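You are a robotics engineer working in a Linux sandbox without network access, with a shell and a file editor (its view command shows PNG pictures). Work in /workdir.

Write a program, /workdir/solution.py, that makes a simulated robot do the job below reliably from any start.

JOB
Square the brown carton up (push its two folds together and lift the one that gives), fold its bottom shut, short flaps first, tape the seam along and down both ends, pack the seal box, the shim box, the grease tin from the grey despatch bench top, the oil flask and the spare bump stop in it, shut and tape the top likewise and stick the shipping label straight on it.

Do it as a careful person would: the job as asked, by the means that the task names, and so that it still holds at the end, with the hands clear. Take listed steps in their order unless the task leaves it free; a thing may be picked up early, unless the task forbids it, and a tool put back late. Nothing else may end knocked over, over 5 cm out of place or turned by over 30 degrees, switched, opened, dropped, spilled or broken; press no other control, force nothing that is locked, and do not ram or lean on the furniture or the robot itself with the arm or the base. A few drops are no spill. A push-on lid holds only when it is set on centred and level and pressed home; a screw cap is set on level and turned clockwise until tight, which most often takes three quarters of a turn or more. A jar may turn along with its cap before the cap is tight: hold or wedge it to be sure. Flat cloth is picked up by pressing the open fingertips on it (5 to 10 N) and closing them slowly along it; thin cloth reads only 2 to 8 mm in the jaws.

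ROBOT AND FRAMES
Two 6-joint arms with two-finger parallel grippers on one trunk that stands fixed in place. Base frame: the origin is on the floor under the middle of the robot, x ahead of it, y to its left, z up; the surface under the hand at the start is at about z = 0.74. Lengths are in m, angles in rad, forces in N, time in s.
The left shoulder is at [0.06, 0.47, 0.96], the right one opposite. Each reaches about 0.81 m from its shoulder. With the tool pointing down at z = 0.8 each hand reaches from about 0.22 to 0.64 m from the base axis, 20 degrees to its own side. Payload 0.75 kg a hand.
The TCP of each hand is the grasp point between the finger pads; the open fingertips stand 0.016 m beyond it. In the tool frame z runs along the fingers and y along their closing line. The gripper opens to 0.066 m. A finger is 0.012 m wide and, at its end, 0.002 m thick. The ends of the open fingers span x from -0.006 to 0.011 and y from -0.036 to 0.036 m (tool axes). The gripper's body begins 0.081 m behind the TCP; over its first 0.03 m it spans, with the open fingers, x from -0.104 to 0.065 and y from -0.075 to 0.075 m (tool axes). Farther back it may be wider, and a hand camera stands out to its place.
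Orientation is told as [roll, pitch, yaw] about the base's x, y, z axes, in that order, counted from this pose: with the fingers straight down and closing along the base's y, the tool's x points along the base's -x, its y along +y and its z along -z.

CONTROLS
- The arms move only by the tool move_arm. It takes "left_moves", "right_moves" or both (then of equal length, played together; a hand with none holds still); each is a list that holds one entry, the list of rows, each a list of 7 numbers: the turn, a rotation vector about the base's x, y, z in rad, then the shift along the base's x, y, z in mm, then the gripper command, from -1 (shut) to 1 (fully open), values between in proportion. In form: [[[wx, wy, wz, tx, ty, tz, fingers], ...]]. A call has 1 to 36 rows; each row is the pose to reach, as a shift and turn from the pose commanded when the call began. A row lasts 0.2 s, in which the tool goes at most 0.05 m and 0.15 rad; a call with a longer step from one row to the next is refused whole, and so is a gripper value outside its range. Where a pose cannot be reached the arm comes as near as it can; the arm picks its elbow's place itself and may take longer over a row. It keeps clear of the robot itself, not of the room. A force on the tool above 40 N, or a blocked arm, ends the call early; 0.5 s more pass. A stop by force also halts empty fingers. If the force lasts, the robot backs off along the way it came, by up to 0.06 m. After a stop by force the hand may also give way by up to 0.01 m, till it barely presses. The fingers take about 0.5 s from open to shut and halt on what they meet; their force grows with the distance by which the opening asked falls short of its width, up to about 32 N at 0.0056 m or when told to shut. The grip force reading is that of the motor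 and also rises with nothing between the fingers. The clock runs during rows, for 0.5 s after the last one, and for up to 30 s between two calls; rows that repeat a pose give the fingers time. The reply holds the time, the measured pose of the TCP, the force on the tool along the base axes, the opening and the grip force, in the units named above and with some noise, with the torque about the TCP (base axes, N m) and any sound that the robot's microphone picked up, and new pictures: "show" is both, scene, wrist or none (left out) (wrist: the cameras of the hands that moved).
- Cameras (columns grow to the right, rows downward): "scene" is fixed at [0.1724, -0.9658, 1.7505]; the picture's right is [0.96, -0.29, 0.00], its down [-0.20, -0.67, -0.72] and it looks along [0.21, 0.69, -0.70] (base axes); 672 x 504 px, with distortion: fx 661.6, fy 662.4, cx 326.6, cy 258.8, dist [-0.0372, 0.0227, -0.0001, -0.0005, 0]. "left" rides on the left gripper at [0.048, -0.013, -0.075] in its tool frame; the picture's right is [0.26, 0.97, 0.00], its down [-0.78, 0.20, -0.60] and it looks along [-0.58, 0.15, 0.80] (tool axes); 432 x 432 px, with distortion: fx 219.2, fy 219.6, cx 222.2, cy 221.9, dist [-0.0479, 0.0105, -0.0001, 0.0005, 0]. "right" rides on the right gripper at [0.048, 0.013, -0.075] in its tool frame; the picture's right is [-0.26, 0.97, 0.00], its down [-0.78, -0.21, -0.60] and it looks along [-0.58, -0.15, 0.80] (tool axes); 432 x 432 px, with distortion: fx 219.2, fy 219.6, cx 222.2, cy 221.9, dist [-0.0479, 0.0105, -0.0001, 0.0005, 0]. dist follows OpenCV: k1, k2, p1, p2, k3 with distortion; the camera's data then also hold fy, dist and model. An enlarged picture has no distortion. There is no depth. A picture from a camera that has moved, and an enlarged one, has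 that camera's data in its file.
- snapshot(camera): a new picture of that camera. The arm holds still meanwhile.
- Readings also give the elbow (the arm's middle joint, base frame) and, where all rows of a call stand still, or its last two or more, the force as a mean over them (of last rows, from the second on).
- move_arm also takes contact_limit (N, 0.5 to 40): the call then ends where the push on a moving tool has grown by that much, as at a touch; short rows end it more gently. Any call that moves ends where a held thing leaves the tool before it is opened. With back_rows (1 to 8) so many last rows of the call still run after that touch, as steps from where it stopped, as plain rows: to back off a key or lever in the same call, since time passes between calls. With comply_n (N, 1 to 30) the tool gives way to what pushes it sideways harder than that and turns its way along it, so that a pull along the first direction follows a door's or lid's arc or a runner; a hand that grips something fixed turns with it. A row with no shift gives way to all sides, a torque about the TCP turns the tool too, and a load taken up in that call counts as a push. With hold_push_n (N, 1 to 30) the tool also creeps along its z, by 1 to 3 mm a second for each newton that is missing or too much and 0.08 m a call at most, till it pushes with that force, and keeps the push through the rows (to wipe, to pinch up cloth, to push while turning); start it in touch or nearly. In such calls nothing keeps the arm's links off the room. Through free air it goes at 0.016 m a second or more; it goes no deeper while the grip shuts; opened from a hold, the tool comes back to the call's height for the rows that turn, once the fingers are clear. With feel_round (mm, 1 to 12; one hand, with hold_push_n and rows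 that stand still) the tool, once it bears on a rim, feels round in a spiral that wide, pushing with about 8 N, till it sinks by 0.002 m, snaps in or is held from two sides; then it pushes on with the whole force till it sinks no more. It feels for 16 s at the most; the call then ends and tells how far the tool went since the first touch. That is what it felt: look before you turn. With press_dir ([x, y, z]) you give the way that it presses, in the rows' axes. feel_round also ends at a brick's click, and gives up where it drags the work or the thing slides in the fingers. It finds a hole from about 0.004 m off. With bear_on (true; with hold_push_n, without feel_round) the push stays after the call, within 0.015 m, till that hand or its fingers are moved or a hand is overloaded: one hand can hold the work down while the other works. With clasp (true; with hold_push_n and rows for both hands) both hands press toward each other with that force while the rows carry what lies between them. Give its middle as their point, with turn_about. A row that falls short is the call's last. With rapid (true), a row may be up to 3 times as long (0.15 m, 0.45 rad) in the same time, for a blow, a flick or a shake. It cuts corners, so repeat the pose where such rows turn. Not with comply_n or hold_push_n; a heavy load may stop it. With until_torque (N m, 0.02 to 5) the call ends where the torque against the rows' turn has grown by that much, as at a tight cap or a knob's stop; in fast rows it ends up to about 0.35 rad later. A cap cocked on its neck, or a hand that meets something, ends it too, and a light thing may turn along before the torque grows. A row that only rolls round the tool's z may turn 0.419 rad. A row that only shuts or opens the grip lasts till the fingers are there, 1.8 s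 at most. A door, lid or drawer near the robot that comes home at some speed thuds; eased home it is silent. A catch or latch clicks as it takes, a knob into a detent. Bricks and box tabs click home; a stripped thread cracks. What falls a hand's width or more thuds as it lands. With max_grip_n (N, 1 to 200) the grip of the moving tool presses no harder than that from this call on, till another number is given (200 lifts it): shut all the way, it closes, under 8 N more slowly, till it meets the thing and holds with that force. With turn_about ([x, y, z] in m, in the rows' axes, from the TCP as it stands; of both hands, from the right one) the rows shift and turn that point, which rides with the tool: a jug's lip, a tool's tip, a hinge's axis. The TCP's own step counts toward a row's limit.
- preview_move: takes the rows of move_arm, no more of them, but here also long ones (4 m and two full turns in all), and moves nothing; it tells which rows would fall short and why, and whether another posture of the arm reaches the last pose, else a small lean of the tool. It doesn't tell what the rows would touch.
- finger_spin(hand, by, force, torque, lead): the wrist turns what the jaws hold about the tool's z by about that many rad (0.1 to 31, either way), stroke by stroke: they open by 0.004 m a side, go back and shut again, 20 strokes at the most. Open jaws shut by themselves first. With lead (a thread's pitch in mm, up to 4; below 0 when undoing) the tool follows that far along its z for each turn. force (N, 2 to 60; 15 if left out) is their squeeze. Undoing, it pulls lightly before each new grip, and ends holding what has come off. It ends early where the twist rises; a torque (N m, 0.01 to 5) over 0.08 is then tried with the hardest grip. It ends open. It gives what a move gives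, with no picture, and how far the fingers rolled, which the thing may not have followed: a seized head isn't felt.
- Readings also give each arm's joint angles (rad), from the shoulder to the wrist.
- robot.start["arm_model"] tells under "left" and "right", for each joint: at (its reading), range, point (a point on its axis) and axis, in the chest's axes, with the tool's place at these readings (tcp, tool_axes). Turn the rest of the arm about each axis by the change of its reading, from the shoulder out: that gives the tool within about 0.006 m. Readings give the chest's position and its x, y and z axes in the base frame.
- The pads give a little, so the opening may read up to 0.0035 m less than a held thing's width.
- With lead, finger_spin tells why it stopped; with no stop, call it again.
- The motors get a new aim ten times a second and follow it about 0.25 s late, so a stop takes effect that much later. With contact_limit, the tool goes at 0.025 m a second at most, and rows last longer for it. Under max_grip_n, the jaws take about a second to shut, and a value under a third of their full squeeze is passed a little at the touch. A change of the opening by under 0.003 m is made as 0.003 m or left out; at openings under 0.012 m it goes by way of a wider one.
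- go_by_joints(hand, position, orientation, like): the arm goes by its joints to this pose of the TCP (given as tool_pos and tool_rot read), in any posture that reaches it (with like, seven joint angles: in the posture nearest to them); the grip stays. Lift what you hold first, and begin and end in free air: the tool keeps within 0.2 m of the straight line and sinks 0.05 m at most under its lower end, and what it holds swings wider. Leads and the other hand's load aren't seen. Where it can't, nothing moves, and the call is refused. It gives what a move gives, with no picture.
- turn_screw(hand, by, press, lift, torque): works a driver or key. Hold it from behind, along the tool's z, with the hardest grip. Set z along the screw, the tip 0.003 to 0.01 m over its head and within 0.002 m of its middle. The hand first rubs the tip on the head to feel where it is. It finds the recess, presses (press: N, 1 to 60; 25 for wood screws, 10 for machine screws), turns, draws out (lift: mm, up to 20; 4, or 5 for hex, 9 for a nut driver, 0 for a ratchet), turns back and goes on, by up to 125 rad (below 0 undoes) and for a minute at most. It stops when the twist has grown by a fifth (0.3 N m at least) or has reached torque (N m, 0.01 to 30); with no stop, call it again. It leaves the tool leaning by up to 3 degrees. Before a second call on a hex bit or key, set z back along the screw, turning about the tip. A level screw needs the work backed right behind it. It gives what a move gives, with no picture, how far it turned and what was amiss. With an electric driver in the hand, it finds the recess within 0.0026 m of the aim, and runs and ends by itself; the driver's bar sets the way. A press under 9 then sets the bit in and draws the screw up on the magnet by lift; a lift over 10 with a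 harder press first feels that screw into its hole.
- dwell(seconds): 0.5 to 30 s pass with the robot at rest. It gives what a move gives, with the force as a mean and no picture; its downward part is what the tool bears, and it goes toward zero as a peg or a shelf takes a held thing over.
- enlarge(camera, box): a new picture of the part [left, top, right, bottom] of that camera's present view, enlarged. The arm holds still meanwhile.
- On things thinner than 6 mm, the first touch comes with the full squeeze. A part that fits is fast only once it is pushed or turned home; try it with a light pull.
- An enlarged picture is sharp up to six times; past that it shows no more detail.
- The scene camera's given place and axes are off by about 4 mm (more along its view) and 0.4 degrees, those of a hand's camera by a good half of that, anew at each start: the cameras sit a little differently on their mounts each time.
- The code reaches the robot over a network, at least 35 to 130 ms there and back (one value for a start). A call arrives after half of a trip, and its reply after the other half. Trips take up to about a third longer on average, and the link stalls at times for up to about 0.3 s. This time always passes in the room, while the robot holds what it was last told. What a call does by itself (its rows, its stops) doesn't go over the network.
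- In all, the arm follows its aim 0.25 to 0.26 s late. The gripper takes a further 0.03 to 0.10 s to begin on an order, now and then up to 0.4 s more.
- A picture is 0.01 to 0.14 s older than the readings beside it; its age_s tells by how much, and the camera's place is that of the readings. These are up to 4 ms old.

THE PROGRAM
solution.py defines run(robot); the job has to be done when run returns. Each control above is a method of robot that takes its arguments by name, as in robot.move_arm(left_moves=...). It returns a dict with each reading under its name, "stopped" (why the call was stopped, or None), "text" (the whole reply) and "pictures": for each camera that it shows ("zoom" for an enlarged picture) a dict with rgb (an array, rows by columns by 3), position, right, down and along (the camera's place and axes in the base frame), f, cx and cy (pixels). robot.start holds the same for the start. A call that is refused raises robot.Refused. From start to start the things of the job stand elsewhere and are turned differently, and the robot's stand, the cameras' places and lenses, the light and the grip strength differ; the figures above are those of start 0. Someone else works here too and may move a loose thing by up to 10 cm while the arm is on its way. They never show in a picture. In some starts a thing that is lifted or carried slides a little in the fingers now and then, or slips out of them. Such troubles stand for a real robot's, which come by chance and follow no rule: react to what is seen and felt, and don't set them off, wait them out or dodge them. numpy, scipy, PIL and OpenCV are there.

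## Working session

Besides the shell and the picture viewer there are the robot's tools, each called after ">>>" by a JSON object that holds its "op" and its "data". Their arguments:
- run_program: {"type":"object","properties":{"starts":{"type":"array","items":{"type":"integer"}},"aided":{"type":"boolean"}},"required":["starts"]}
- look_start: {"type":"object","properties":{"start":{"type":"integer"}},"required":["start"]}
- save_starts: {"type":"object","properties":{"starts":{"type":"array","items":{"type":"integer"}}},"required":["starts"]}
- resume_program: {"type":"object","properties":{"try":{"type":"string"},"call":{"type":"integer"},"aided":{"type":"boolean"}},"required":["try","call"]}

Start 0 reads:
time_s: 0.0
left_tool_pos: [0.3171, 0.1567, 1.0726]
left_tool_rot: [0.012, 0.011, -0.002]
left_force: [0.3, 0.0, -0.3]
left_ft_torque: [-0.01, -0.01, 0.0]
left_opening: 0.0659
left_gripper_force: 0.1
left_joint angles: [0.883, 0.171, 0.0, 1.311, 0.0, 1.677, 0.881]
left_elbow: [0.13, 0.385, 1.2459]
right_tool_pos: [0.3266, -0.1327, 1.0524]
right_tool_rot: [-0.012, 0.009, 0.003]
right_force: [-0.4, 0.3, 0.3]
right_ft_torque: [-0.03, 0.02, -0.03]
right_opening: 0.0659
right_gripper_force: 0.1
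right_joint angles: [0.902, 0.257, 0.0, 1.257, 0.0, 1.644, 0.899]
right_elbow: [0.143, -0.365, 1.2348]
chest position: [0.0001, -0.0001, 0.96]
chest axes: [[1.0, -0.0002, 0.0], [0.0002, 1.0, 0.0], [0.0, 0.0, 1.0]]
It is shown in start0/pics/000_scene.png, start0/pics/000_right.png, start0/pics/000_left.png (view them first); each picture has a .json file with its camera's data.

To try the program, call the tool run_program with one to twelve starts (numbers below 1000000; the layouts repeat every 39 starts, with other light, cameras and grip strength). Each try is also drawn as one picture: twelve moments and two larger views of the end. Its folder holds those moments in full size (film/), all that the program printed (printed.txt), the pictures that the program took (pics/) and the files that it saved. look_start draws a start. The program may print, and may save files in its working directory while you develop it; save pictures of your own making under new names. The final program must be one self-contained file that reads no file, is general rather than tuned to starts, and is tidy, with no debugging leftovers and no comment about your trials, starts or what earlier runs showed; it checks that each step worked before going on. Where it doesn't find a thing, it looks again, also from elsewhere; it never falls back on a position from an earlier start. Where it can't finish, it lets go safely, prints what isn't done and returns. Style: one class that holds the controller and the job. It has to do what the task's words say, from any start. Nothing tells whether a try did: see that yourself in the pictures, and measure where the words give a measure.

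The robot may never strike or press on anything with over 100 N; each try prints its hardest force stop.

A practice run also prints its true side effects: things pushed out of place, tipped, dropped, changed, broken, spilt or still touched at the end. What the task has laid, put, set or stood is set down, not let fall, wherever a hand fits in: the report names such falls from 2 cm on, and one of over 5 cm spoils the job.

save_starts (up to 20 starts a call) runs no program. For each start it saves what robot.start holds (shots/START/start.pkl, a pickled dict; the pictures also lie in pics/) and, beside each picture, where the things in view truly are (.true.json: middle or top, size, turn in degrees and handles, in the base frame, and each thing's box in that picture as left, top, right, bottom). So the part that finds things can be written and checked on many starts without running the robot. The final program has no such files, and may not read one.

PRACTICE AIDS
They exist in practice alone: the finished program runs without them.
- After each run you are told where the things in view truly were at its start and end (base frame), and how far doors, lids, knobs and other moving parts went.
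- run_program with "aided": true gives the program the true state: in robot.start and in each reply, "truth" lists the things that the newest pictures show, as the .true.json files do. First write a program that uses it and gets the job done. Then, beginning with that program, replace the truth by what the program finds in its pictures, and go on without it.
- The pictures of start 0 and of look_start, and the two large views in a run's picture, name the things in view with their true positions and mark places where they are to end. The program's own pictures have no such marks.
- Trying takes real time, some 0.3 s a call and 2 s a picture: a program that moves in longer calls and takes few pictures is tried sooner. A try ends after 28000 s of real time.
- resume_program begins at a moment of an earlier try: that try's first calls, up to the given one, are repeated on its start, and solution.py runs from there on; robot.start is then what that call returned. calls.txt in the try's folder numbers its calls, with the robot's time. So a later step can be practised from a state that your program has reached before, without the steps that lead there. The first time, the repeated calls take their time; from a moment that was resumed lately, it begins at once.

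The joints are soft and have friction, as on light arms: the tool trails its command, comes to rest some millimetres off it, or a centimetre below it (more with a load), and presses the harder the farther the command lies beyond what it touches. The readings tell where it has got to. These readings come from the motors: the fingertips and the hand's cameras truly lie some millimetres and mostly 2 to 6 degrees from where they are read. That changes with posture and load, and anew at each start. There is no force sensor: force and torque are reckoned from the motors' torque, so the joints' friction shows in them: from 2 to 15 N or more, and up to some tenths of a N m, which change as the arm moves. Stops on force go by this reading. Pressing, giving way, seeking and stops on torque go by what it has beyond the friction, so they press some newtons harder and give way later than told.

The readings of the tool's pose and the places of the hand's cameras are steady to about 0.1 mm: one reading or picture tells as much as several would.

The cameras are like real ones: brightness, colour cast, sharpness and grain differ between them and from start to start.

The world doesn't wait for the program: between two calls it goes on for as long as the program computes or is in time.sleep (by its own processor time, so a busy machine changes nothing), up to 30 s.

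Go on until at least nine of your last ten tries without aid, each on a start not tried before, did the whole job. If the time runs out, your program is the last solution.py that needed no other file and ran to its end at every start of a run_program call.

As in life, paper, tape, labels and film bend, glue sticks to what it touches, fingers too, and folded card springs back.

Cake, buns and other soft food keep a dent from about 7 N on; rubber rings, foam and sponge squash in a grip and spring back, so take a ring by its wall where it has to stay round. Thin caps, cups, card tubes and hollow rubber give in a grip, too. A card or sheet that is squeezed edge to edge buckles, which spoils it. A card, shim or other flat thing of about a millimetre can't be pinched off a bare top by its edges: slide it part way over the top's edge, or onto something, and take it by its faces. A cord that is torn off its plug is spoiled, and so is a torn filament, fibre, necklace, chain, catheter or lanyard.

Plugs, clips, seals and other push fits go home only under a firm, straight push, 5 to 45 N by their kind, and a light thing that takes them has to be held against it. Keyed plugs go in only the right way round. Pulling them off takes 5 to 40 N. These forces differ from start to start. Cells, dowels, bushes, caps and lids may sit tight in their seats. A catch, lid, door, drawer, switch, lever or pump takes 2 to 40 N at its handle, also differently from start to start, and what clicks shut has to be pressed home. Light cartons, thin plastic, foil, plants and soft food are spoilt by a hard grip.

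```bash
cd /workdir; ls -laR . | head -50; cat start0/pics/*.json; nproc; free -g; python3 -c "import cv2, numpy, scipy; print(cv2.__version__, numpy.__version__, scipy.__version__)"; pip list 2>/dev/null
```

```text
.:
total 16
drwxr-xr-x  4 agent agent 4096 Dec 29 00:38 .
drwxr-xr-x 22 root  root  4096 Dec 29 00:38 ..
drwxr-xr-x  2 agent agent 4096 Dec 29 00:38 pics
drwxr-xr-x  3 agent agent 4096 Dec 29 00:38 start0

./pics:
total 8
drwxr-xr-x 2 agent agent 4096 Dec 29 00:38 .
drwxr-xr-x 4 agent agent 4096 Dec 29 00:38 ..

./start0:
total 12
drwxr-xr-x 3 agent agent 4096 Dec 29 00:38 .
drwxr-xr-x 4 agent agent 4096 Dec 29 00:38 ..
drwxr-xr-x 2 agent agent 4096 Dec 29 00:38 pics

./start0/pics:
total 1052
drwxr-xr-x 2 agent agent   4096 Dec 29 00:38 .
drwxr-xr-x 3 agent agent   4096 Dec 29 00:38 ..
-rw-r--r-- 1 agent agent    275 Jan  1  1970 000_left.json
-rw-r--r-- 1 agent agent 290779 Jan  1  1970 000_left.png
-rw-r--r-- 1 agent agent    279 Jan  1  1970 000_right.json
-rw-r--r-- 1 agent agent 301218 Jan  1  1970 000_right.png
-rw-r--r-- 1 agent agent    278 Jan  1  1970 000_scene.json
-rw-r--r-- 1 agent agent 459504 Jan  1  1970 000_scene.png
{"position": [0.2708, 0.1433, 1.1485], "right": [-0.2523, 0.9676, 0.0137], "down": [0.7823, 0.1956, 0.5915], "along": [0.5696, 0.16, -0.8062], "f": 219.2, "cx": 222.2, "cy": 221.9, "fy": 219.6, "dist": [-0.0479, 0.0105, -0.0001, 0.0005, 0], "model": "radial", "age_s": 0.039}{"position": [0.2801, -0.1192, 1.1282], "right": [0.2544, 0.967, -0.0156], "down": [0.7809, -0.1959, 0.5931], "along": [0.5705, -0.1631, -0.8049], "f": 219.2, "cx": 222.2, "cy": 221.9, "fy": 219.6, "dist": [-0.0479, 0.0105, -0.0001, 0.0005, 0], "model": "radial", "age_s": 0.036}{"position": [0.1724, -0.9658, 1.7505], "right": [0.9579, -0.2871, 0.0], "down":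 [-0.1999, -0.6672, -0.7175], "along": [0.206, 0.6873, -0.6965], "f": 661.6, "cx": 326.6, "cy": 258.8, "fy": 662.4, "dist": [-0.0372, 0.0227, -0.0001, -0.0005, 0], "model": "radial", "age_s": 0.033}2
               total        used        free      shared  buff/cache   available
Mem:               3           0           3           0           0           3
Swap:              0           0           0
4.12.0 2.3.5 1.16.1
```

View /workdir/start0/pics/000_scene.png

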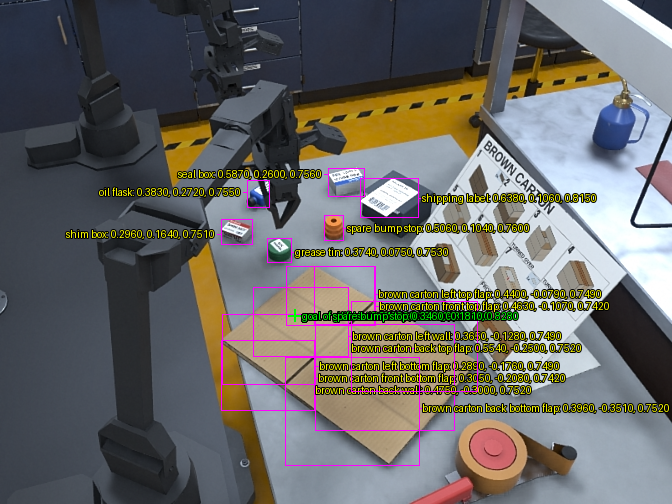

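View /workdir/start0/pics/000_left.png

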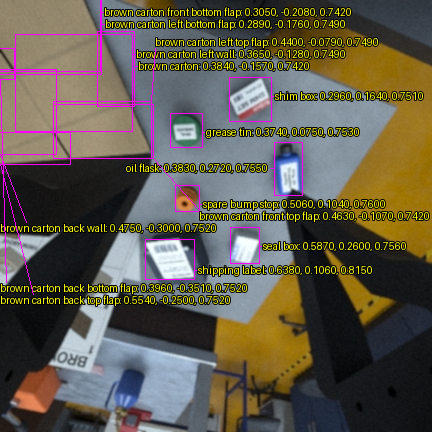

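View /workdir/start0/pics/000_right.png

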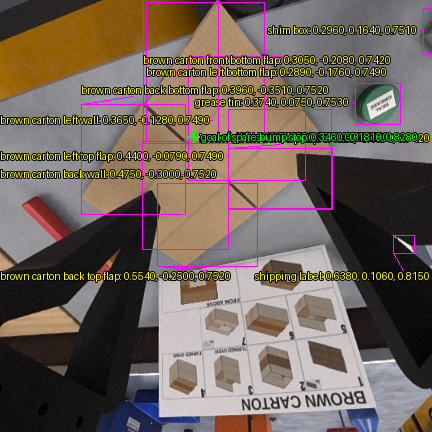

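>>> {"op": "save_starts", "data": {"starts": [0,1,2,3,4,5,6,7,8,9,10,11,12,13,14,15,16,17,18,19]}}

```text
shots/0: start.pkl, pics/000_scene.true.json, pics/000_right.true.json, pics/000_left.true.json
shots/1: start.pkl, pics/000_scene.true.json, pics/000_right.true.json, pics/000_left.true.json
shots/2: start.pkl, pics/000_scene.true.json, pics/000_right.true.json, pics/000_left.true.json
shots/3: start.pkl, pics/000_scene.true.json, pics/000_right.true.json, pics/000_left.true.json
shots/4: start.pkl, pics/000_scene.true.json, pics/000_right.true.json, pics/000_left.true.json
shots/5: start.pkl, pics/000_scene.true.json, pics/000_right.true.json, pics/000_left.true.json
shots/6: start.pkl, pics/000_scene.true.json, pics/000_right.true.json, pics/000_left.true.json
shots/7: start.pkl, pics/000_scene.true.json, pics/000_right.true.json, pics/000_left.true.json
shots/8: start.pkl, pics/000_scene.true.json, pics/000_right.true.json, pics/000_left.true.json
shots/9: start.pkl, pics/000_scene.true.json, pics/000_right.true.json, pics/000_left.true.json
shots/10: start.pkl, pics/000_scene.true.json, pics/000_right.true.json, pics/000_left.true.json
shots/11: start.pkl, pics/000_scene.true.json, pics/000_right.true.json, pics/000_left.true.json
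shots/12: start.pkl, pics/000_scene.true.json, pics/000_right.true.json, pics/000_left.true.json
shots/13: start.pkl, pics/000_scene.true.json, pics/000_right.true.json, pics/000_left.true.json
shots/14: start.pkl, pics/000_scene.true.json, pics/000_right.true.json, pics/000_left.true.json
shots/15: start.pkl, pics/000_scene.true.json, pics/000_right.true.json, pics/000_left.true.json
shots/16: start.pkl, pics/000_scene.true.json, pics/000_right.true.json, pics/000_left.true.json
shots/17: start.pkl, pics/000_scene.true.json, pics/000_right.true.json, pics/000_left.true.json
shots/18: start.pkl, pics/000_scene.true.json, pics/000_right.true.json, pics/000_left.true.json
shots/19: start.pkl, pics/000_scene.true.json, pics/000_right.true.json, pics/000_left.true.json
```

>>> {"op": "look_start", "data": {"start": 1}}

```text
time_s: 0.0
left_tool_pos: [0.369, 0.1959, 1.0114]
left_tool_rot: [0.01, 0.011, -0.002]
left_force: [-0.5, 1.1, 1.2]
left_ft_torque: [-0.04, -0.05, 0.02]
left_opening: 0.0661
left_gripper_force: 0.0
left_joint angles: [0.726, 0.199, 0.0, 1.475, -0.002, 1.484, 0.723]
left_elbow: [0.1478, 0.392, 1.242]
right_tool_pos: [0.2645, -0.1151, 1.0723]
right_tool_rot: [-0.012, 0.007, 0.004]
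right_force: [0.6, 0.0, 0.1]
right_ft_torque: [-0.03, 0.02, -0.07]
right_opening: 0.0661
right_gripper_force: 0.0
right_joint angles: [1.047, 0.185, 0.0, 1.292, 0.0, 1.681, 1.044]
right_elbow: [0.117, -0.371, 1.2439]
chest position: [0.0001, -0.0002, 0.96]
chest axes: [[1.0, 0.0, 0.0], [0.0, 1.0, 0.0], [0.0, 0.0, 1.0]]
pictures: runs/002_start1/pics/000_scene.png, runs/002_start1/pics/000_right.png, runs/002_start1/pics/000_left.png
```

>>> {"op": "save_starts", "data": {"starts": [20,21,22,23,24,25,26,27,28,29,30,31,32,33,34,35,36,37,38,39]}}

```text
shots/20: start.pkl, pics/000_scene.true.json, pics/000_right.true.json, pics/000_left.true.json
shots/21: start.pkl, pics/000_scene.true.json, pics/000_right.true.json, pics/000_left.true.json
shots/22: start.pkl, pics/000_scene.true.json, pics/000_right.true.json, pics/000_left.true.json
shots/23: start.pkl, pics/000_scene.true.json, pics/000_right.true.json, pics/000_left.true.json
shots/24: start.pkl, pics/000_scene.true.json, pics/000_right.true.json, pics/000_left.true.json
shots/25: start.pkl, pics/000_scene.true.json, pics/000_right.true.json, pics/000_left.true.json
shots/26: start.pkl, pics/000_scene.true.json, pics/000_right.true.json, pics/000_left.true.json
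shots/27: start.pkl, pics/000_scene.true.json, pics/000_right.true.json, pics/000_left.true.json
shots/28: start.pkl, pics/000_scene.true.json, pics/000_right.true.json, pics/000_left.true.json
shots/29: start.pkl, pics/000_scene.true.json, pics/000_right.true.json, pics/000_left.true.json
shots/30: start.pkl, pics/000_scene.true.json, pics/000_right.true.json, pics/000_left.true.json
shots/31: start.pkl, pics/000_scene.true.json, pics/000_right.true.json, pics/000_left.true.json
shots/32: start.pkl, pics/000_scene.true.json, pics/000_right.true.json, pics/000_left.true.json
shots/33: start.pkl, pics/000_scene.true.json, pics/000_right.true.json, pics/000_left.true.json
shots/34: start.pkl, pics/000_scene.true.json, pics/000_right.true.json, pics/000_left.true.json
shots/35: start.pkl, pics/000_scene.true.json, pics/000_right.true.json, pics/000_left.true.json
shots/36: start.pkl, pics/000_scene.true.json, pics/000_right.true.json, pics/000_left.true.json
shots/37: start.pkl, pics/000_scene.true.json, pics/000_right.true.json, pics/000_left.true.json
shots/38: start.pkl, pics/000_scene.true.json, pics/000_right.true.json, pics/000_left.true.json
shots/39: start.pkl, pics/000_scene.true.json, pics/000_right.true.json, pics/000_left.true.json
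```

```bash
cd /workdir; cat shots/0/pics/000_scene.true.json; echo; python3 -c "
import pickle
d=pickle.load(open('shots/0/start.pkl','rb'))
for k,v in d.items():
    if k=='pictures':
        for c,p in v.items():
            print(c,{a:(b if a!='rgb' else b.shape) for a,b in p.items()})
    else: print(k,':',v)
"; ls shots/0/pics
```

```text
{"time_s": 0.0, "things": [{"name": "brown carton", "centre": [0.384, -0.157, 0.742], "size": [0.24, 0.101, 0.004], "yaw": -57.0, "tilt": 0, "foot_top_z": [0.74, 0.743]}, {"name": "seal box", "centre": [0.587, 0.26, 0.756], "size": [0.075, 0.05, 0.032], "yaw": -176.0, "tilt": 0, "foot_top_z": [0.74, 0.772], "box": [328, 168, 364, 196]}, {"name": "brown carton inside", "top": [0.346, -0.181, 0.828], "size": [0.228, 0.158], "yaw": -57.0}, {"name": "shim box", "centre": [0.296, 0.164, 0.751], "size": [0.055, 0.04, 0.022], "yaw": -44.0, "tilt": 0, "foot_top_z": [0.74, 0.762], "box": [221, 219, 252, 244]}, {"name": "grease tin", "centre": [0.374, 0.075, 0.753], "size": [0.051, 0.051, 0.026], "yaw": -70.0, "tilt": 0, "foot_top_z": [0.74, 0.766], "box": [267, 238, 291, 262]}, {"name": "oil flask", "centre": [0.383, 0.272, 0.755], "size": [0.094, 0.044, 0.03], "yaw": -150.0, "tilt": 0, "foot_top_z": [0.74, 0.77], "box": [247, 180, 269, 207]}, {"name": "spare bump stop", "centre": [0.506, 0.104, 0.76], "size": [0.044, 0.044, 0.04], "yaw": -136.0, "tilt": 0, "foot_top_z": [0.74, 0.78], "box": [324, 215, 343, 240]}, {"name": "shipping label", "centre": [0.638, 0.106, 0.815], "size": [0.076, 0.114, 0.0], "yaw": -61.0, "tilt": 0, "foot_top_z": [0.814, 0.816], "box": [360, 178, 418, 217]}, {"name": "brown carton left wall", "centre": [0.365, -0.128, 0.749], "moves": "turns", "axis": [-0.84, -0.54, 0.0], "pivot": [0.41, -0.199, 0.75], "now": 2.0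, "shut_open": [90.0, 0.0], "box": [253, 287, 348, 356]}, {"name": "brown carton left bottom flap", "centre": [0.289, -0.176, 0.749], "handles": [[0.274, -0.218, 0.75]], "moves": "turns", "axis": [0.54, -0.84, 0.03], "pivot": [0.325, -0.153, 0.749], "now": 0.0, "shut_open": [90.0, 0.0], "box": [222, 314, 315, 384]}, {"name": "brown carton front bottom flap", "centre": [0.305, -0.208, 0.742], "handles": [[0.254, -0.194, 0.742]], "moves": "turns", "axis": [-0.54, 0.84, 0.0], "pivot": [0.341, -0.185, 0.742], "now": 0.0, "shut_open": [90.0, 0.0], "box": [221, 340, 314, 410]}, {"name": "brown carton left top flap", "centre": [0.44, -0.079, 0.749], "handles": [[0.47, -0.06, 0.749]], "moves": "turns", "axis": [-0.54, 0.84, -0.03], "pivot": [0.404, -0.102, 0.749], "now": 0.0, "shut_open": [90.0, 0.0], "box": [286, 266, 374, 325]}, {"name": "brown carton front top flap", "centre": [0.463, -0.107, 0.742], "handles": [[0.492, -0.088, 0.742]], "moves": "turns", "axis": [0.54, -0.84, 0.0], "pivot": [0.426, -0.13, 0.742], "now": 0.0, "shut_open": [90.0, 0.0], "box": [314, 266, 375, 325]}, {"name": "brown carton back wall", "centre": [0.475, -0.3, 0.752], "moves": "turns", "axis": [-0.84, -0.54, 0.0], "pivot": [0.54, -0.401, 0.75], "now": 178.0, "shut_open": [90.0, 0.0], "box": [315, 324, 454, 430]}, {"name": "brown carton back bottom flap", "centre": [0.396, -0.351, 0.752], "handles": [[0.388, -0.402, 0.752]], "moves": "turns", "axis": [0.54, -0.84, 0.0], "pivot": [0.433, -0.328, 0.752], "now": 0.0, "shut_open": [90.0, 0.0], "box": [285, 357, 419, 465]}, {"name": "brown carton back top flap", "centre": [0.554, -0.25, 0.752], "handles": [[0.583, -0.231, 0.752]], "moves": "turns", "axis": [-0.54, 0.84, 0.0], "pivot": [0.518, -0.273, 0.752], "now": 0.0, "shut_open": [90.0, 0.0], "box": [351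, 301, 477, 391]}]}
stopped : None
text : time_s: 0.0
left_tool_pos: [0.3171, 0.1567, 1.0726]
left_tool_rot: [0.012, 0.011, -0.002]
left_force: [0.3, 0.0, -0.3]
left_ft_torque: [-0.01, -0.01, 0.0]
left_opening: 0.0659
left_gripper_force: 0.1
left_joint angles: [0.883, 0.171, 0.0, 1.311, 0.0, 1.677, 0.881]
left_elbow: [0.13, 0.385, 1.2459]
right_tool_pos: [0.3266, -0.1327, 1.0524]
right_tool_rot: [-0.012, 0.009, 0.003]
right_force: [-0.4, 0.3, 0.3]
right_ft_torque: [-0.03, 0.02, -0.03]
right_opening: 0.0659
right_gripper_force: 0.1
right_joint angles: [0.902, 0.257, 0.0, 1.257, 0.0, 1.644, 0.899]
right_elbow: [0.143, -0.365, 1.2348]
chest position: [0.0001, -0.0001, 0.96]
chest axes: [[1.0, -0.0002, 0.0], [0.0002, 1.0, 0.0], [0.0, 0.0, 1.0]]
time_s : 0.0
left_tool_pos : [0.3171, 0.1567, 1.0726]
left_tool_rot : [0.012, 0.011, -0.002]
left_force : [0.3, 0.0, -0.3]
left_ft_torque : [-0.01, -0.01, 0.0]
left_opening : 0.0659
left_gripper_force : 0.1
left_joint angles : [0.883, 0.171, 0.0, 1.311, 0.0, 1.677, 0.881]
left_elbow : [0.13, 0.385, 1.2459]
right_tool_pos : [0.3266, -0.1327, 1.0524]
right_tool_rot : [-0.012, 0.009, 0.003]
right_force : [-0.4, 0.3, 0.3]
right_ft_torque : [-0.03, 0.02, -0.03]
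right_opening : 0.0659
right_gripper_force : 0.1
right_joint angles : [0.902, 0.257, 0.0, 1.257, 0.0, 1.644, 0.899]
right_elbow : [0.143, -0.365, 1.2348]
chest position : [0.0001, -0.0001, 0.96]
chest axes : [[1.0, -0.0002, 0.0], [0.0002, 1.0, 0.0], [0.0, 0.0, 1.0]]
scene {'position': array([ 0.1724, -0.9658,  1.7505]), 'right': array([ 0.9579, -0.2871,  0.    ]), 'down': array([-0.1999, -0.6672, -0.7175]), 'along': array([ 0.206 ,  0.6873, -0.6965]), 'f': 661.6, 'cx': 326.6, 'cy': 258.8, 'fy': 662.4, 'dist': array([-0.0372,  0.0227, -0.0001, -0.0005,  0.    ]), 'model': 'radial', 'age_s': 0.033, 'rgb': (504, 672, 3)}
right {'position': array([ 0.2801, -0.1192,  1.1282]), 'right': array([ 0.2544,  0.967 , -0.0156]), 'down': array([ 0.7809, -0.1959,  0.5931]), 'along': array([ 0.5705, -0.1631, -0.8049]), 'f': 219.2, 'cx': 222.2, 'cy': 221.9, 'fy': 219.6, 'dist': array([-0.0479,  0.0105, -0.0001,  0.0005,  0.    ]), 'model': 'radial', 'age_s': 0.036, 'rgb': (432, 432, 3)}
left {'position': array([0.2708, 0.1433, 1.1485]), 'right': array([-0.2523,  0.9676,  0.0137]), 'down': array([0.7823, 0.1956, 0.5915]), 'along': array([ 0.5696,  0.16  , -0.8062]), 'f': 219.2, 'cx': 222.2, 'cy': 221.9, 'fy': 219.6, 'dist': array([-0.0479,  0.0105, -0.0001,  0.0005,  0.    ]), 'model': 'radial', 'age_s': 0.039, 'rgb': (432, 432, 3)}
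arm_model : {'left': {'at': [0.88366, 0.17087, 0.0, 1.31074, -0.00017, 1.67656, 0.88069], 'range': [[-3.05433, 3.05433], [-1.81514, 1.22173], [0.0, 0.0], [0.03491, 3.10669], [-3.05433, 3.05433], [-1.8326, 2.19911], [-3.05433, 3.05433]], 'point': [[0.06, 0.47, -0.0481], [0.06, 0.47, 0.0], [0.06, 0.47, 0.0], [0.1296, 0.3852, 0.2855], [0.256, 0.2312, 0.3033], [0.3191, 0.1542, 0.3122], [0.318, 0.1556, 0.2075]], 'axis': [[0.0, 0.0, -1.0], [0.773, 0.6344, 0.0], [0.0, 0.0, 0.0], [0.773, 0.6344, 0.0], [-0.6318, 0.77, -0.089], [0.773, 0.6344, 0.0001], [0.0105, -0.013, 0.9999]], 'slides': [False, False, False, False, False, False, False], 'tcp': [0.3171, 0.1568, 0.1125], 'tool_axes': [[-1.0, 0.0021, 0.0097], [0.0022, 0.9999, 0.013], [-0.0097, 0.013, -0.9999]]}, 'right': {'at': [0.90216, 0.25674, 0.0, 1.25699, -0.00087, 1.6434, 0.89832], 'range': [[-3.05433, 3.05433], [-1.81514, 1.22173], [0.0, 0.0], [0.03491, 3.10669], [-3.05433, 3.05433], [-1.8326, 2.19911], [-3.05433, 3.05433]], 'point': [[0.06, -0.47, -0.048], [0.06, -0.47, 0.0], [0.06, -0.47, 0.0], [0.1429, -0.365, 0.275], [0.2667, -0.2083, 0.2864], [0.3286, -0.13, 0.2921], [0.3277, -0.1313, 0.1874]], 'axis': [[0.0, 0.0, 1.0], [-0.7847, 0.6199, 0.0], [0.0, 0.0, 0.0], [-0.7847, 0.6199, 0.0], [0.6189, 0.7834, 0.057], [-0.7847, 0.6199, -0.0008], [-0.009, -0.0127, -0.9999]], 'slides': [False, False, False, False, False, False, False], 'tcp': [0.3269, -0.1325, 0.0924], 'tool_axes': [[-1.0, -0.0029, 0.0083], [-0.0031, 0.9999, -0.0127], [-0.0082, -0.0127, -0.9999]]}}
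000_left.json
000_left.png
000_left.true.json
000_right.json
000_right.png
000_right.true.json
000_scene.json
000_scene.png
000_scene.true.json
```

View /workdir/shots/0/pics/000_scene.png

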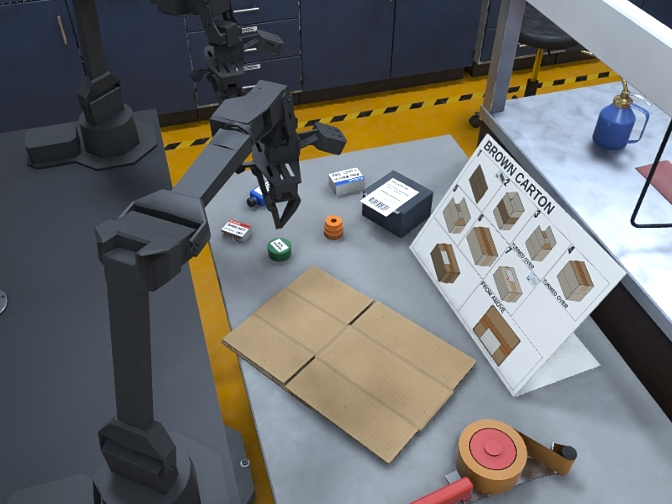

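```bash
cd /workdir; mkdir -p tmp; cat > tools_montage.py <<'E'
import sys
from PIL import Image, ImageDraw
def montage(paths,out,cols=3,scale=1.0,labels=None):
    ims=[Image.open(p).convert('RGB') if isinstance(p,str) else p for p in paths]
    w=max(i.width for i in ims); h=max(i.height for i in ims)
    w=int(w*scale);h=int(h*scale)
    rows=(len(ims)+cols-1)//cols
    M=Image.new('RGB',(w*cols,h*rows))
    for k,i in enumerate(ims):
        i=i.resize((int(i.width*scale),int(i.height*scale)),Image.LANCZOS)
        d=ImageDraw.Draw(i); d.text((3,3),labels[k] if labels else str(paths[k])[-30:],fill=(255,255,0))
        M.paste(i,((k%cols)*w,(k//cols)*h))
    M.save(out)
if __name__=='__main__':
    montage(sys.argv[4:],sys.argv[1],int(sys.argv[2]),float(sys.argv[3]))
E
python3 tools_montage.py tmp/m1.png 4 0.7 $(for i in $(seq 1 12); do echo shots/$i/pics/000_scene.png; done)
python3 - <<'E'
import json
for s in range(40):
    T={}
    for c in ['scene','left','right']:
        for t in json.load(open(f'shots/{s}/pics/000_{c}.true.json'))['things']: T[t['name']]=t
    o=f'{s:2d} '
    for n in T:
        if 'flap' in n or 'wall' in n: continue
        t=T[n]
        if n=='brown carton inside': o+=f" in{t['size']} z{t['top'][2]}"
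        elif n=='brown carton': o+=f" C{t['centre']} {t['size']} {t['yaw']}"
        else: o+=f" {n.split()[0][:5]}({t['centre'][0]:.2f},{t['centre'][1]:.2f},{t['yaw']:.0f})"
    print(o)
E
```

```text
 0  C[0.384, -0.157, 0.742] [0.24, 0.101, 0.004] -57.0 seal(0.59,0.26,-176) in[0.228, 0.158] z0.828 shim(0.30,0.16,-44) greas(0.37,0.07,-70) oil(0.38,0.27,-150) spare(0.51,0.10,-136) shipp(0.64,0.11,-61)
 1  C[0.47, -0.115, 0.742] [0.24, 0.101, 0.004] -90.0 seal(0.46,0.29,163) in[0.228, 0.158] z0.828 shim(0.42,0.11,-175) greas(0.34,0.21,-52) oil(0.44,0.19,-93) spare(0.54,0.07,147) shipp(0.62,0.14,-90) label(0.65,0.14,-90)
 2  C[0.467, -0.152, 0.742] [0.24, 0.101, 0.004] -82.0 seal(0.26,-0.03,-80) in[0.228, 0.158] z0.828 shim(0.37,0.04,-115) greas(0.49,0.08,123) oil(0.45,0.20,121) spare(0.30,0.20,-138) shipp(0.62,0.12,-86)
 3  C[0.413, -0.203, 0.742] [0.24, 0.101, 0.004] -71.0 seal(0.34,0.18,-15) in[0.228, 0.158] z0.828 shim(0.40,0.03,-159) greas(0.48,0.06,-72) oil(0.47,0.16,20) spare(0.58,-0.06,164) shipp(0.67,0.11,-110)
 4  C[0.411, -0.306, 0.742] [0.24, 0.101, 0.004] -100.0 seal(0.33,0.15,15) in[0.228, 0.158] z0.828 shim(0.26,-0.08,85) greas(0.34,-0.11,-83) oil(0.39,-0.01,24) spare(0.44,0.10,37) shipp(0.53,-0.01,-90) label(0.55,-0.01,-90)
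 5  C[0.41, -0.235, 0.742] [0.24, 0.101, 0.004] -113.0 seal(0.33,0.00,78) in[0.228, 0.158] z0.828 shim(0.24,0.11,11) greas(0.24,-0.01,52) oil(0.33,0.19,-142) spare(0.42,0.04,132) shipp(0.54,0.04,-81) label(0.56,0.05,-81)
 6  C[0.425, -0.242, 0.742] [0.24, 0.101, 0.004] -76.0 seal(0.23,0.15,106) in[0.228, 0.158] z0.828 shim(0.36,-0.01,169) greas(0.27,-0.02,3) oil(0.42,0.25,31) spare(0.38,0.14,143) shipp(0.59,0.05,-69)
 7  C[0.444, -0.126, 0.742] [0.24, 0.101, 0.004] -92.0 seal(0.28,0.21,-94) in[0.228, 0.158] z0.828 shim(0.24,0.03,-119) greas(0.24,-0.17,69) oil(0.38,0.12,79) spare(0.25,-0.05,-81) shipp(0.52,0.10,-103) label(0.54,0.10,-103)
 8  C[0.314, -0.144, 0.742] [0.24, 0.101, 0.004] -96.0 seal(0.28,0.19,-138) in[0.228, 0.158] z0.828 shim(0.23,0.04,-69) greas(0.41,0.28,92) oil(0.38,0.09,34) spare(0.49,-0.00,-83) shipp(0.59,0.04,-102)
 9  C[0.347, -0.178, 0.742] [0.24, 0.101, 0.004] -63.0 seal(0.31,0.25,157) in[0.228, 0.158] z0.828 shim(0.42,0.07,169) greas(0.32,0.01,47) oil(0.27,0.11,-98) spare(0.56,-0.03,141) shipp(0.51,0.17,-99)
10  C[0.333, -0.234, 0.742] [0.24, 0.101, 0.004] -80.0 seal(0.24,0.13,-160) in[0.228, 0.158] z0.828 shim(0.34,-0.04,-68) greas(0.54,-0.11,70) oil(0.34,0.21,178) spare(0.38,0.12,4) shipp(0.47,0.02,-75) label(0.50,0.02,-75)
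11  C[0.329, -0.11, 0.742] [0.24, 0.101, 0.004] -73.0 seal(0.35,0.23,14) in[0.228, 0.158] z0.828 shim(0.33,0.09,7) greas(0.53,0.03,9) oil(0.30,0.33,1) spare(0.53,0.33,-61) shipp(0.51,0.21,-84)
12  C[0.393, -0.043, 0.742] [0.24, 0.101, 0.004] -109.0 seal(0.37,0.38,96) in[0.228, 0.158] z0.828 shim(0.23,0.13,71) greas(0.39,0.16,116) oil(0.44,0.29,-93) spare(0.24,0.27,-1) shipp(0.55,0.24,-72) label(0.58,0.25,-72)
13  C[0.381, -0.17, 0.742] [0.24, 0.101, 0.004] -85.0 seal(0.32,0.15,119) in[0.228, 0.158] z0.828 shim(0.25,-0.00,-48) greas(0.37,0.05,84) oil(0.39,0.29,-157) spare(0.42,0.14,160) shipp(0.53,0.12,-79) label(0.55,0.13,-79)
14  C[0.365, -0.228, 0.742] [0.24, 0.101, 0.004] -84.0 seal(0.46,0.25,-98) in[0.228, 0.158] z0.828 shim(0.32,0.01,-147) greas(0.48,-0.01,140) oil(0.27,0.11,102) spare(0.33,0.26,13) shipp(0.57,0.08,-90) label(0.59,0.08,-90)
15  C[0.358, -0.016, 0.742] [0.24, 0.101, 0.004] -106.0 seal(0.24,0.21,-68) in[0.228, 0.158] z0.828 shim(0.34,0.28,41) greas(0.32,0.18,-102) oil(0.51,0.39,125) spare(0.48,0.13,177) shipp(0.56,0.25,-102) label(0.59,0.24,-102)
16  C[0.288, -0.232, 0.742] [0.24, 0.101, 0.004] -72.0 seal(0.35,0.09,-3) in[0.228, 0.158] z0.828 shim(0.31,-0.04,-149) greas(0.61,-0.05,-105) oil(0.25,0.07,-86) spare(0.44,0.02,-19) shipp(0.56,0.07,-74) label(0.58,0.08,-74) red(0.42,-0.69,23)
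17  C[0.422, -0.196, 0.742] [0.24, 0.101, 0.004] -73.0 seal(0.32,0.24,58) in[0.228, 0.158] z0.828 shim(0.36,0.01,-83) greas(0.38,0.14,166) oil(0.45,0.24,27) spare(0.45,0.02,-79) shipp(0.54,0.07,-84) label(0.56,0.08,-84)
18  C[0.37, -0.165, 0.742] [0.24, 0.101, 0.004] -90.0 seal(0.38,-0.01,175) in[0.228, 0.158] z0.828 shim(0.23,0.01,-103) greas(0.45,0.20,-159) oil(0.34,0.14,-93) spare(0.53,-0.02,-80) shipp(0.53,0.10,-90)
19  C[0.42, -0.104, 0.742] [0.24, 0.101, 0.004] -68.0 seal(0.36,0.29,171) in[0.228, 0.158] z0.828 shim(0.36,0.14,8) greas(0.24,0.09,-25) oil(0.50,0.19,61) spare(0.58,0.02,-135) shipp(0.61,0.14,-100) label(0.63,0.14,-100)
20  C[0.377, -0.222, 0.742] [0.24, 0.101, 0.004] -64.0 seal(0.34,0.09,18) in[0.228, 0.158] z0.828 shim(0.45,0.00,-49) greas(0.33,-0.03,94) oil(0.48,0.17,-77) spare(0.55,-0.14,10) shipp(0.60,0.06,-99)
21  C[0.37, -0.065, 0.742] [0.24, 0.101, 0.004] -90.0 seal(0.26,0.23,-87) in[0.228, 0.158] z0.828 shim(0.56,0.08,93) greas(0.33,0.14,-80) oil(0.34,0.24,-93) spare(0.43,0.26,-16) shipp(0.53,0.20,-90)
22  C[0.433, -0.148, 0.742] [0.24, 0.101, 0.004] -77.0 seal(0.29,0.26,105) in[0.228, 0.158] z0.828 shim(0.26,0.02,24) greas(0.27,0.13,85) oil(0.43,0.19,131) spare(0.35,0.09,-171) shipp(0.56,0.15,-106)
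23  C[0.392, -0.134, 0.742] [0.24, 0.101, 0.004] -65.0 seal(0.46,0.17,-45) in[0.228, 0.158] z0.828 shim(0.26,0.02,-98) greas(0.33,0.06,-24) oil(0.36,0.24,58) spare(0.49,0.07,-79) shipp(0.63,0.09,-66)
24  C[0.435, -0.145, 0.742] [0.24, 0.101, 0.004] -73.0 seal(0.43,0.05,-77) in[0.228, 0.158] z0.828 shim(0.39,0.15,-109) greas(0.34,0.30,77) oil(0.53,0.21,-154) spare(0.65,0.26,3) shipp(0.69,0.15,-92)
25  seal(0.44,0.23,-107) in[0.228, 0.158] z0.828 shim(0.40,0.07,-97) greas(0.48,0.12,-28) oil(0.56,0.22,172) spare(0.54,0.01,117) shipp(0.67,0.16,-79)
26  C[0.346, -0.19, 0.742] [0.24, 0.101, 0.004] -77.0 seal(0.40,0.21,-66) in[0.228, 0.158] z0.828 shim(0.31,0.01,-148) greas(0.43,0.07,-33) oil(0.32,0.10,-164) spare(0.50,-0.03,20) shipp(0.59,0.05,-84) leafl(0.66,-0.24,-89)
27  C[0.347, -0.138, 0.742] [0.24, 0.101, 0.004] -96.0 seal(0.46,0.24,-163) in[0.228, 0.158] z0.828 shim(0.27,0.33,-53) greas(0.31,0.07,41) oil(0.41,0.16,176) spare(0.41,0.08,105) shipp(0.57,0.15,-73)
28  C[0.42, -0.115, 0.742] [0.24, 0.101, 0.004] -90.0 seal(0.32,0.23,96) in[0.228, 0.158] z0.828 shim(0.26,0.09,-90) greas(0.46,0.20,105) oil(0.40,0.10,95) spare(0.51,0.04,29) shipp(0.57,0.14,-90)
29  C[0.447, -0.183, 0.742] [0.24, 0.101, 0.004] -104.0 seal(0.26,0.14,-87) in[0.228, 0.158] z0.828 shim(0.22,-0.03,-7) greas(0.29,0.04,-126) oil(0.42,0.11,-147) spare(0.26,0.22,48) shipp(0.53,0.10,-90) label(0.55,0.10,-90)
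30  seal(0.35,0.12,-97) in[0.228, 0.158] z0.828 shim(0.26,0.07,-100) greas(0.32,0.27,-26) oil(0.49,0.19,-99) spare(0.46,0.04,-67) shipp(0.57,0.14,-90)
31  seal(0.33,0.18,134) in[0.228, 0.158] z0.828 shim(0.33,0.28,116) greas(0.43,0.30,110) oil(0.39,0.41,146) spare(0.43,0.22,98) shipp(0.59,0.22,-87) label(0.61,0.22,-87)
32  C[0.451, -0.206, 0.742] [0.24, 0.101, 0.004] -79.0 seal(0.35,0.09,-80) in[0.228, 0.158] z0.828 shim(0.51,0.28,-165) greas(0.39,0.27,-177) oil(0.45,0.12,132) spare(0.45,-0.01,66) shipp(0.63,0.10,-86) label(0.65,0.10,-86)
33  C[0.373, -0.206, 0.742] [0.24, 0.101, 0.004] -110.0 seal(0.50,0.02,-103) in[0.228, 0.158] z0.828 shim(0.27,0.16,147) greas(0.38,0.21,-50) oil(0.27,0.03,165) spare(0.36,-0.01,96) shipp(0.59,0.07,-82)
34  C[0.39, -0.21, 0.742] [0.24, 0.101, 0.004] -93.0 seal(0.30,0.23,-33) in[0.228, 0.158] z0.828 shim(0.26,-0.00,81) greas(0.38,0.04,-80) oil(0.38,0.13,-40) spare(0.46,0.23,165) shipp(0.57,0.10,-90)
35  C[0.488, -0.204, 0.742] [0.24, 0.101, 0.004] -105.0 seal(0.32,0.21,153) in[0.228, 0.158] z0.828 shim(0.29,0.02,-6) greas(0.39,0.01,-51) oil(0.43,0.14,72) spare(0.49,0.04,-121) shipp(0.61,0.12,-102)
36  C[0.42, -0.065, 0.742] [0.24, 0.101, 0.004] -90.0 seal(0.56,0.30,9) in[0.228, 0.158] z0.828 shim(0.45,0.29,90) greas(0.38,0.11,-120) oil(0.39,0.24,-93) spare(0.46,0.10,121) shipp(0.57,0.20,-90)
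37  C[0.428, -0.161, 0.742] [0.24, 0.101, 0.004] -87.0 seal(0.27,0.26,-140) in[0.228, 0.158] z0.828 shim(0.28,0.00,36) greas(0.43,0.17,-20) oil(0.29,0.10,45) spare(0.41,0.02,94) shipp(0.54,0.08,-107)
38  C[0.384, -0.132, 0.742] [0.24, 0.101, 0.004] -67.0 seal(0.29,0.27,74) in[0.228, 0.158] z0.828 shim(0.50,0.08,106) greas(0.51,0.19,5) oil(0.36,0.11,80) spare(0.46,0.32,107) shipp(0.62,0.09,-54) label(0.64,0.10,-54)
39  seal(0.59,0.26,-176) in[0.228, 0.158] z0.828 shim(0.30,0.16,-44) greas(0.37,0.07,-70) oil(0.38,0.27,-150) spare(0.51,0.10,-136) shipp(0.64,0.11,-61)
```

View /workdir/tmp/m1.png

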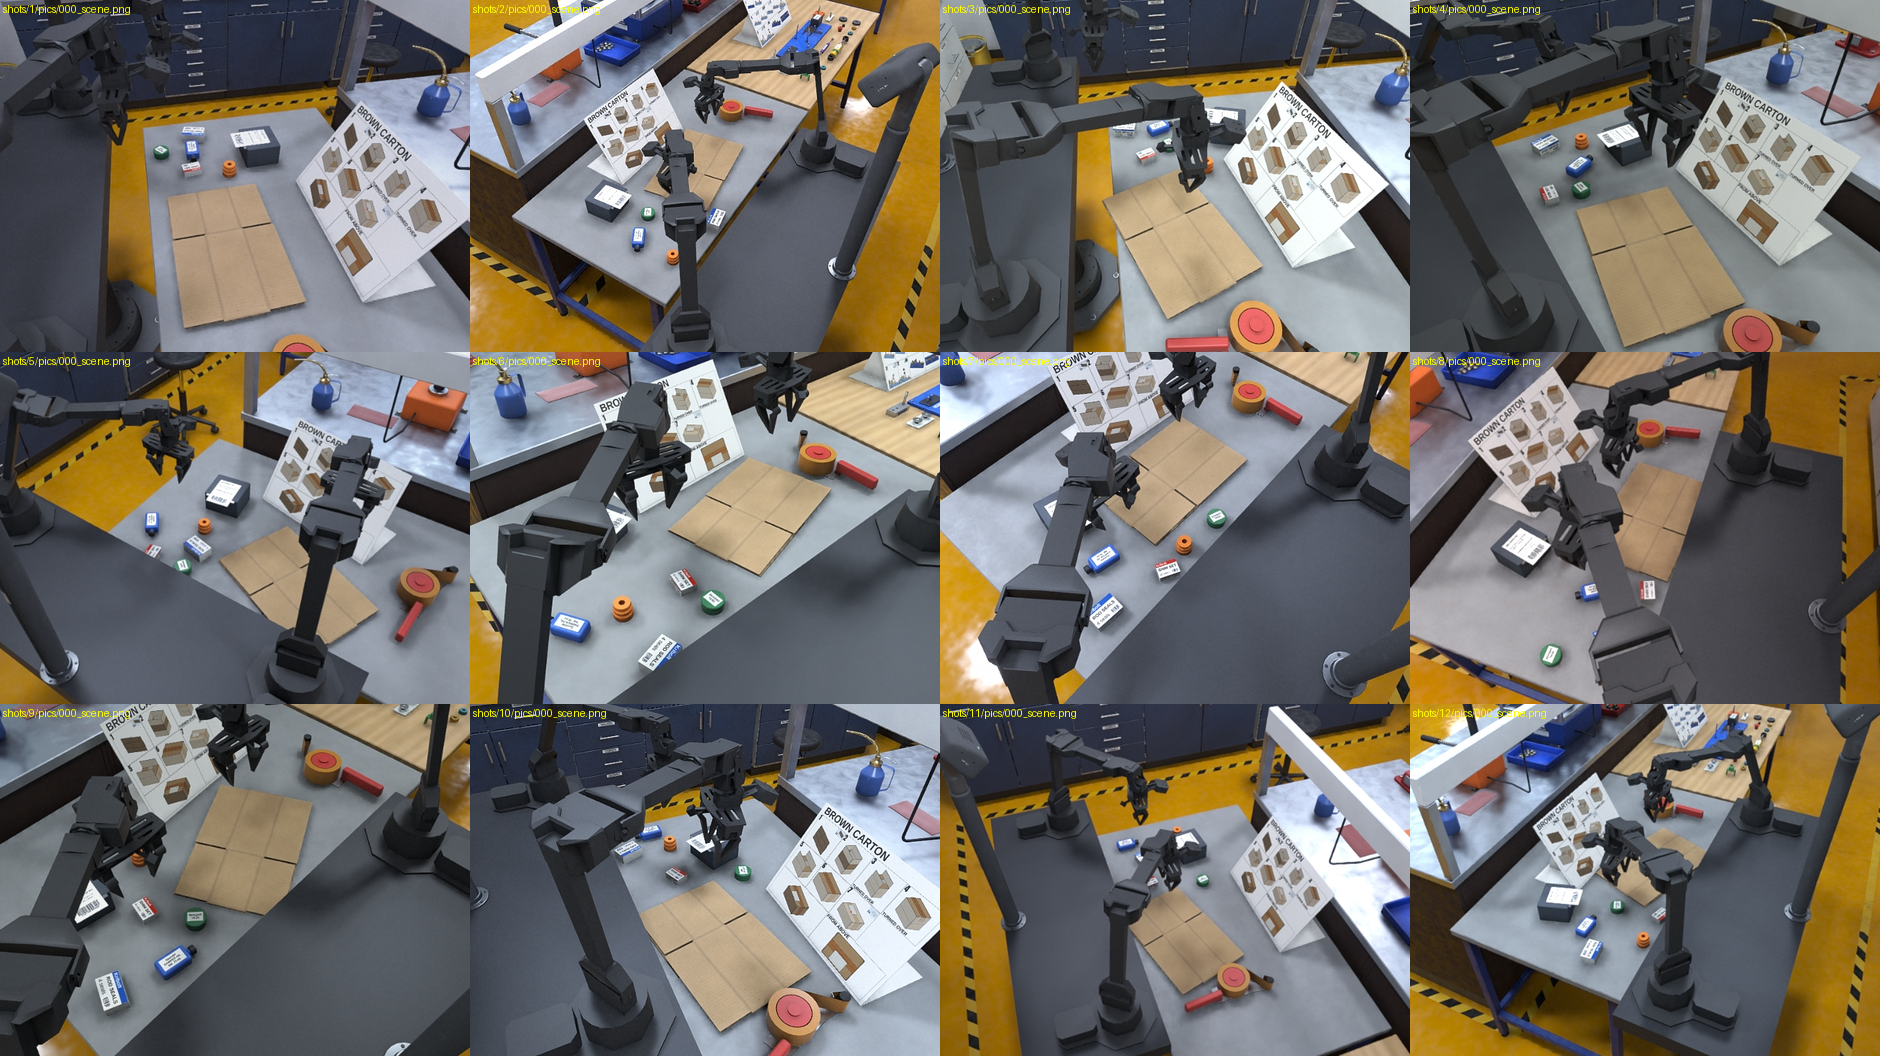

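```bash
cd /workdir; cat > solution.py <<'E'
import json
def run(robot):
    print(json.dumps(robot.start.get('truth'),indent=0).replace('\n',' '))
    print([a for a in dir(robot)])
    for box in ([400,130,640,400],[440,140,560,260],[520,200,640,320],[410,220,530,380],[400,390,600,504],[345,160,445,245],[210,250,490,470],[210,160,370,270]):
        r=robot.enlarge(camera='scene',box=box)
        print(r['text'])
    r=robot.enlarge(camera='right',box=[150,240,380,420])
    r=robot.enlarge(camera='right',box=[150,240,280,340])
    r=robot.enlarge(camera='right',box=[250,240,380,340])
    r=robot.enlarge(camera='right',box=[150,320,280,420])
    r=robot.enlarge(camera='right',box=[250,320,380,420])
    print({k:(v if k!='rgb' else v.shape) for k,v in r['pictures']['zoom'].items()})
E
```

```text
(no output)
```

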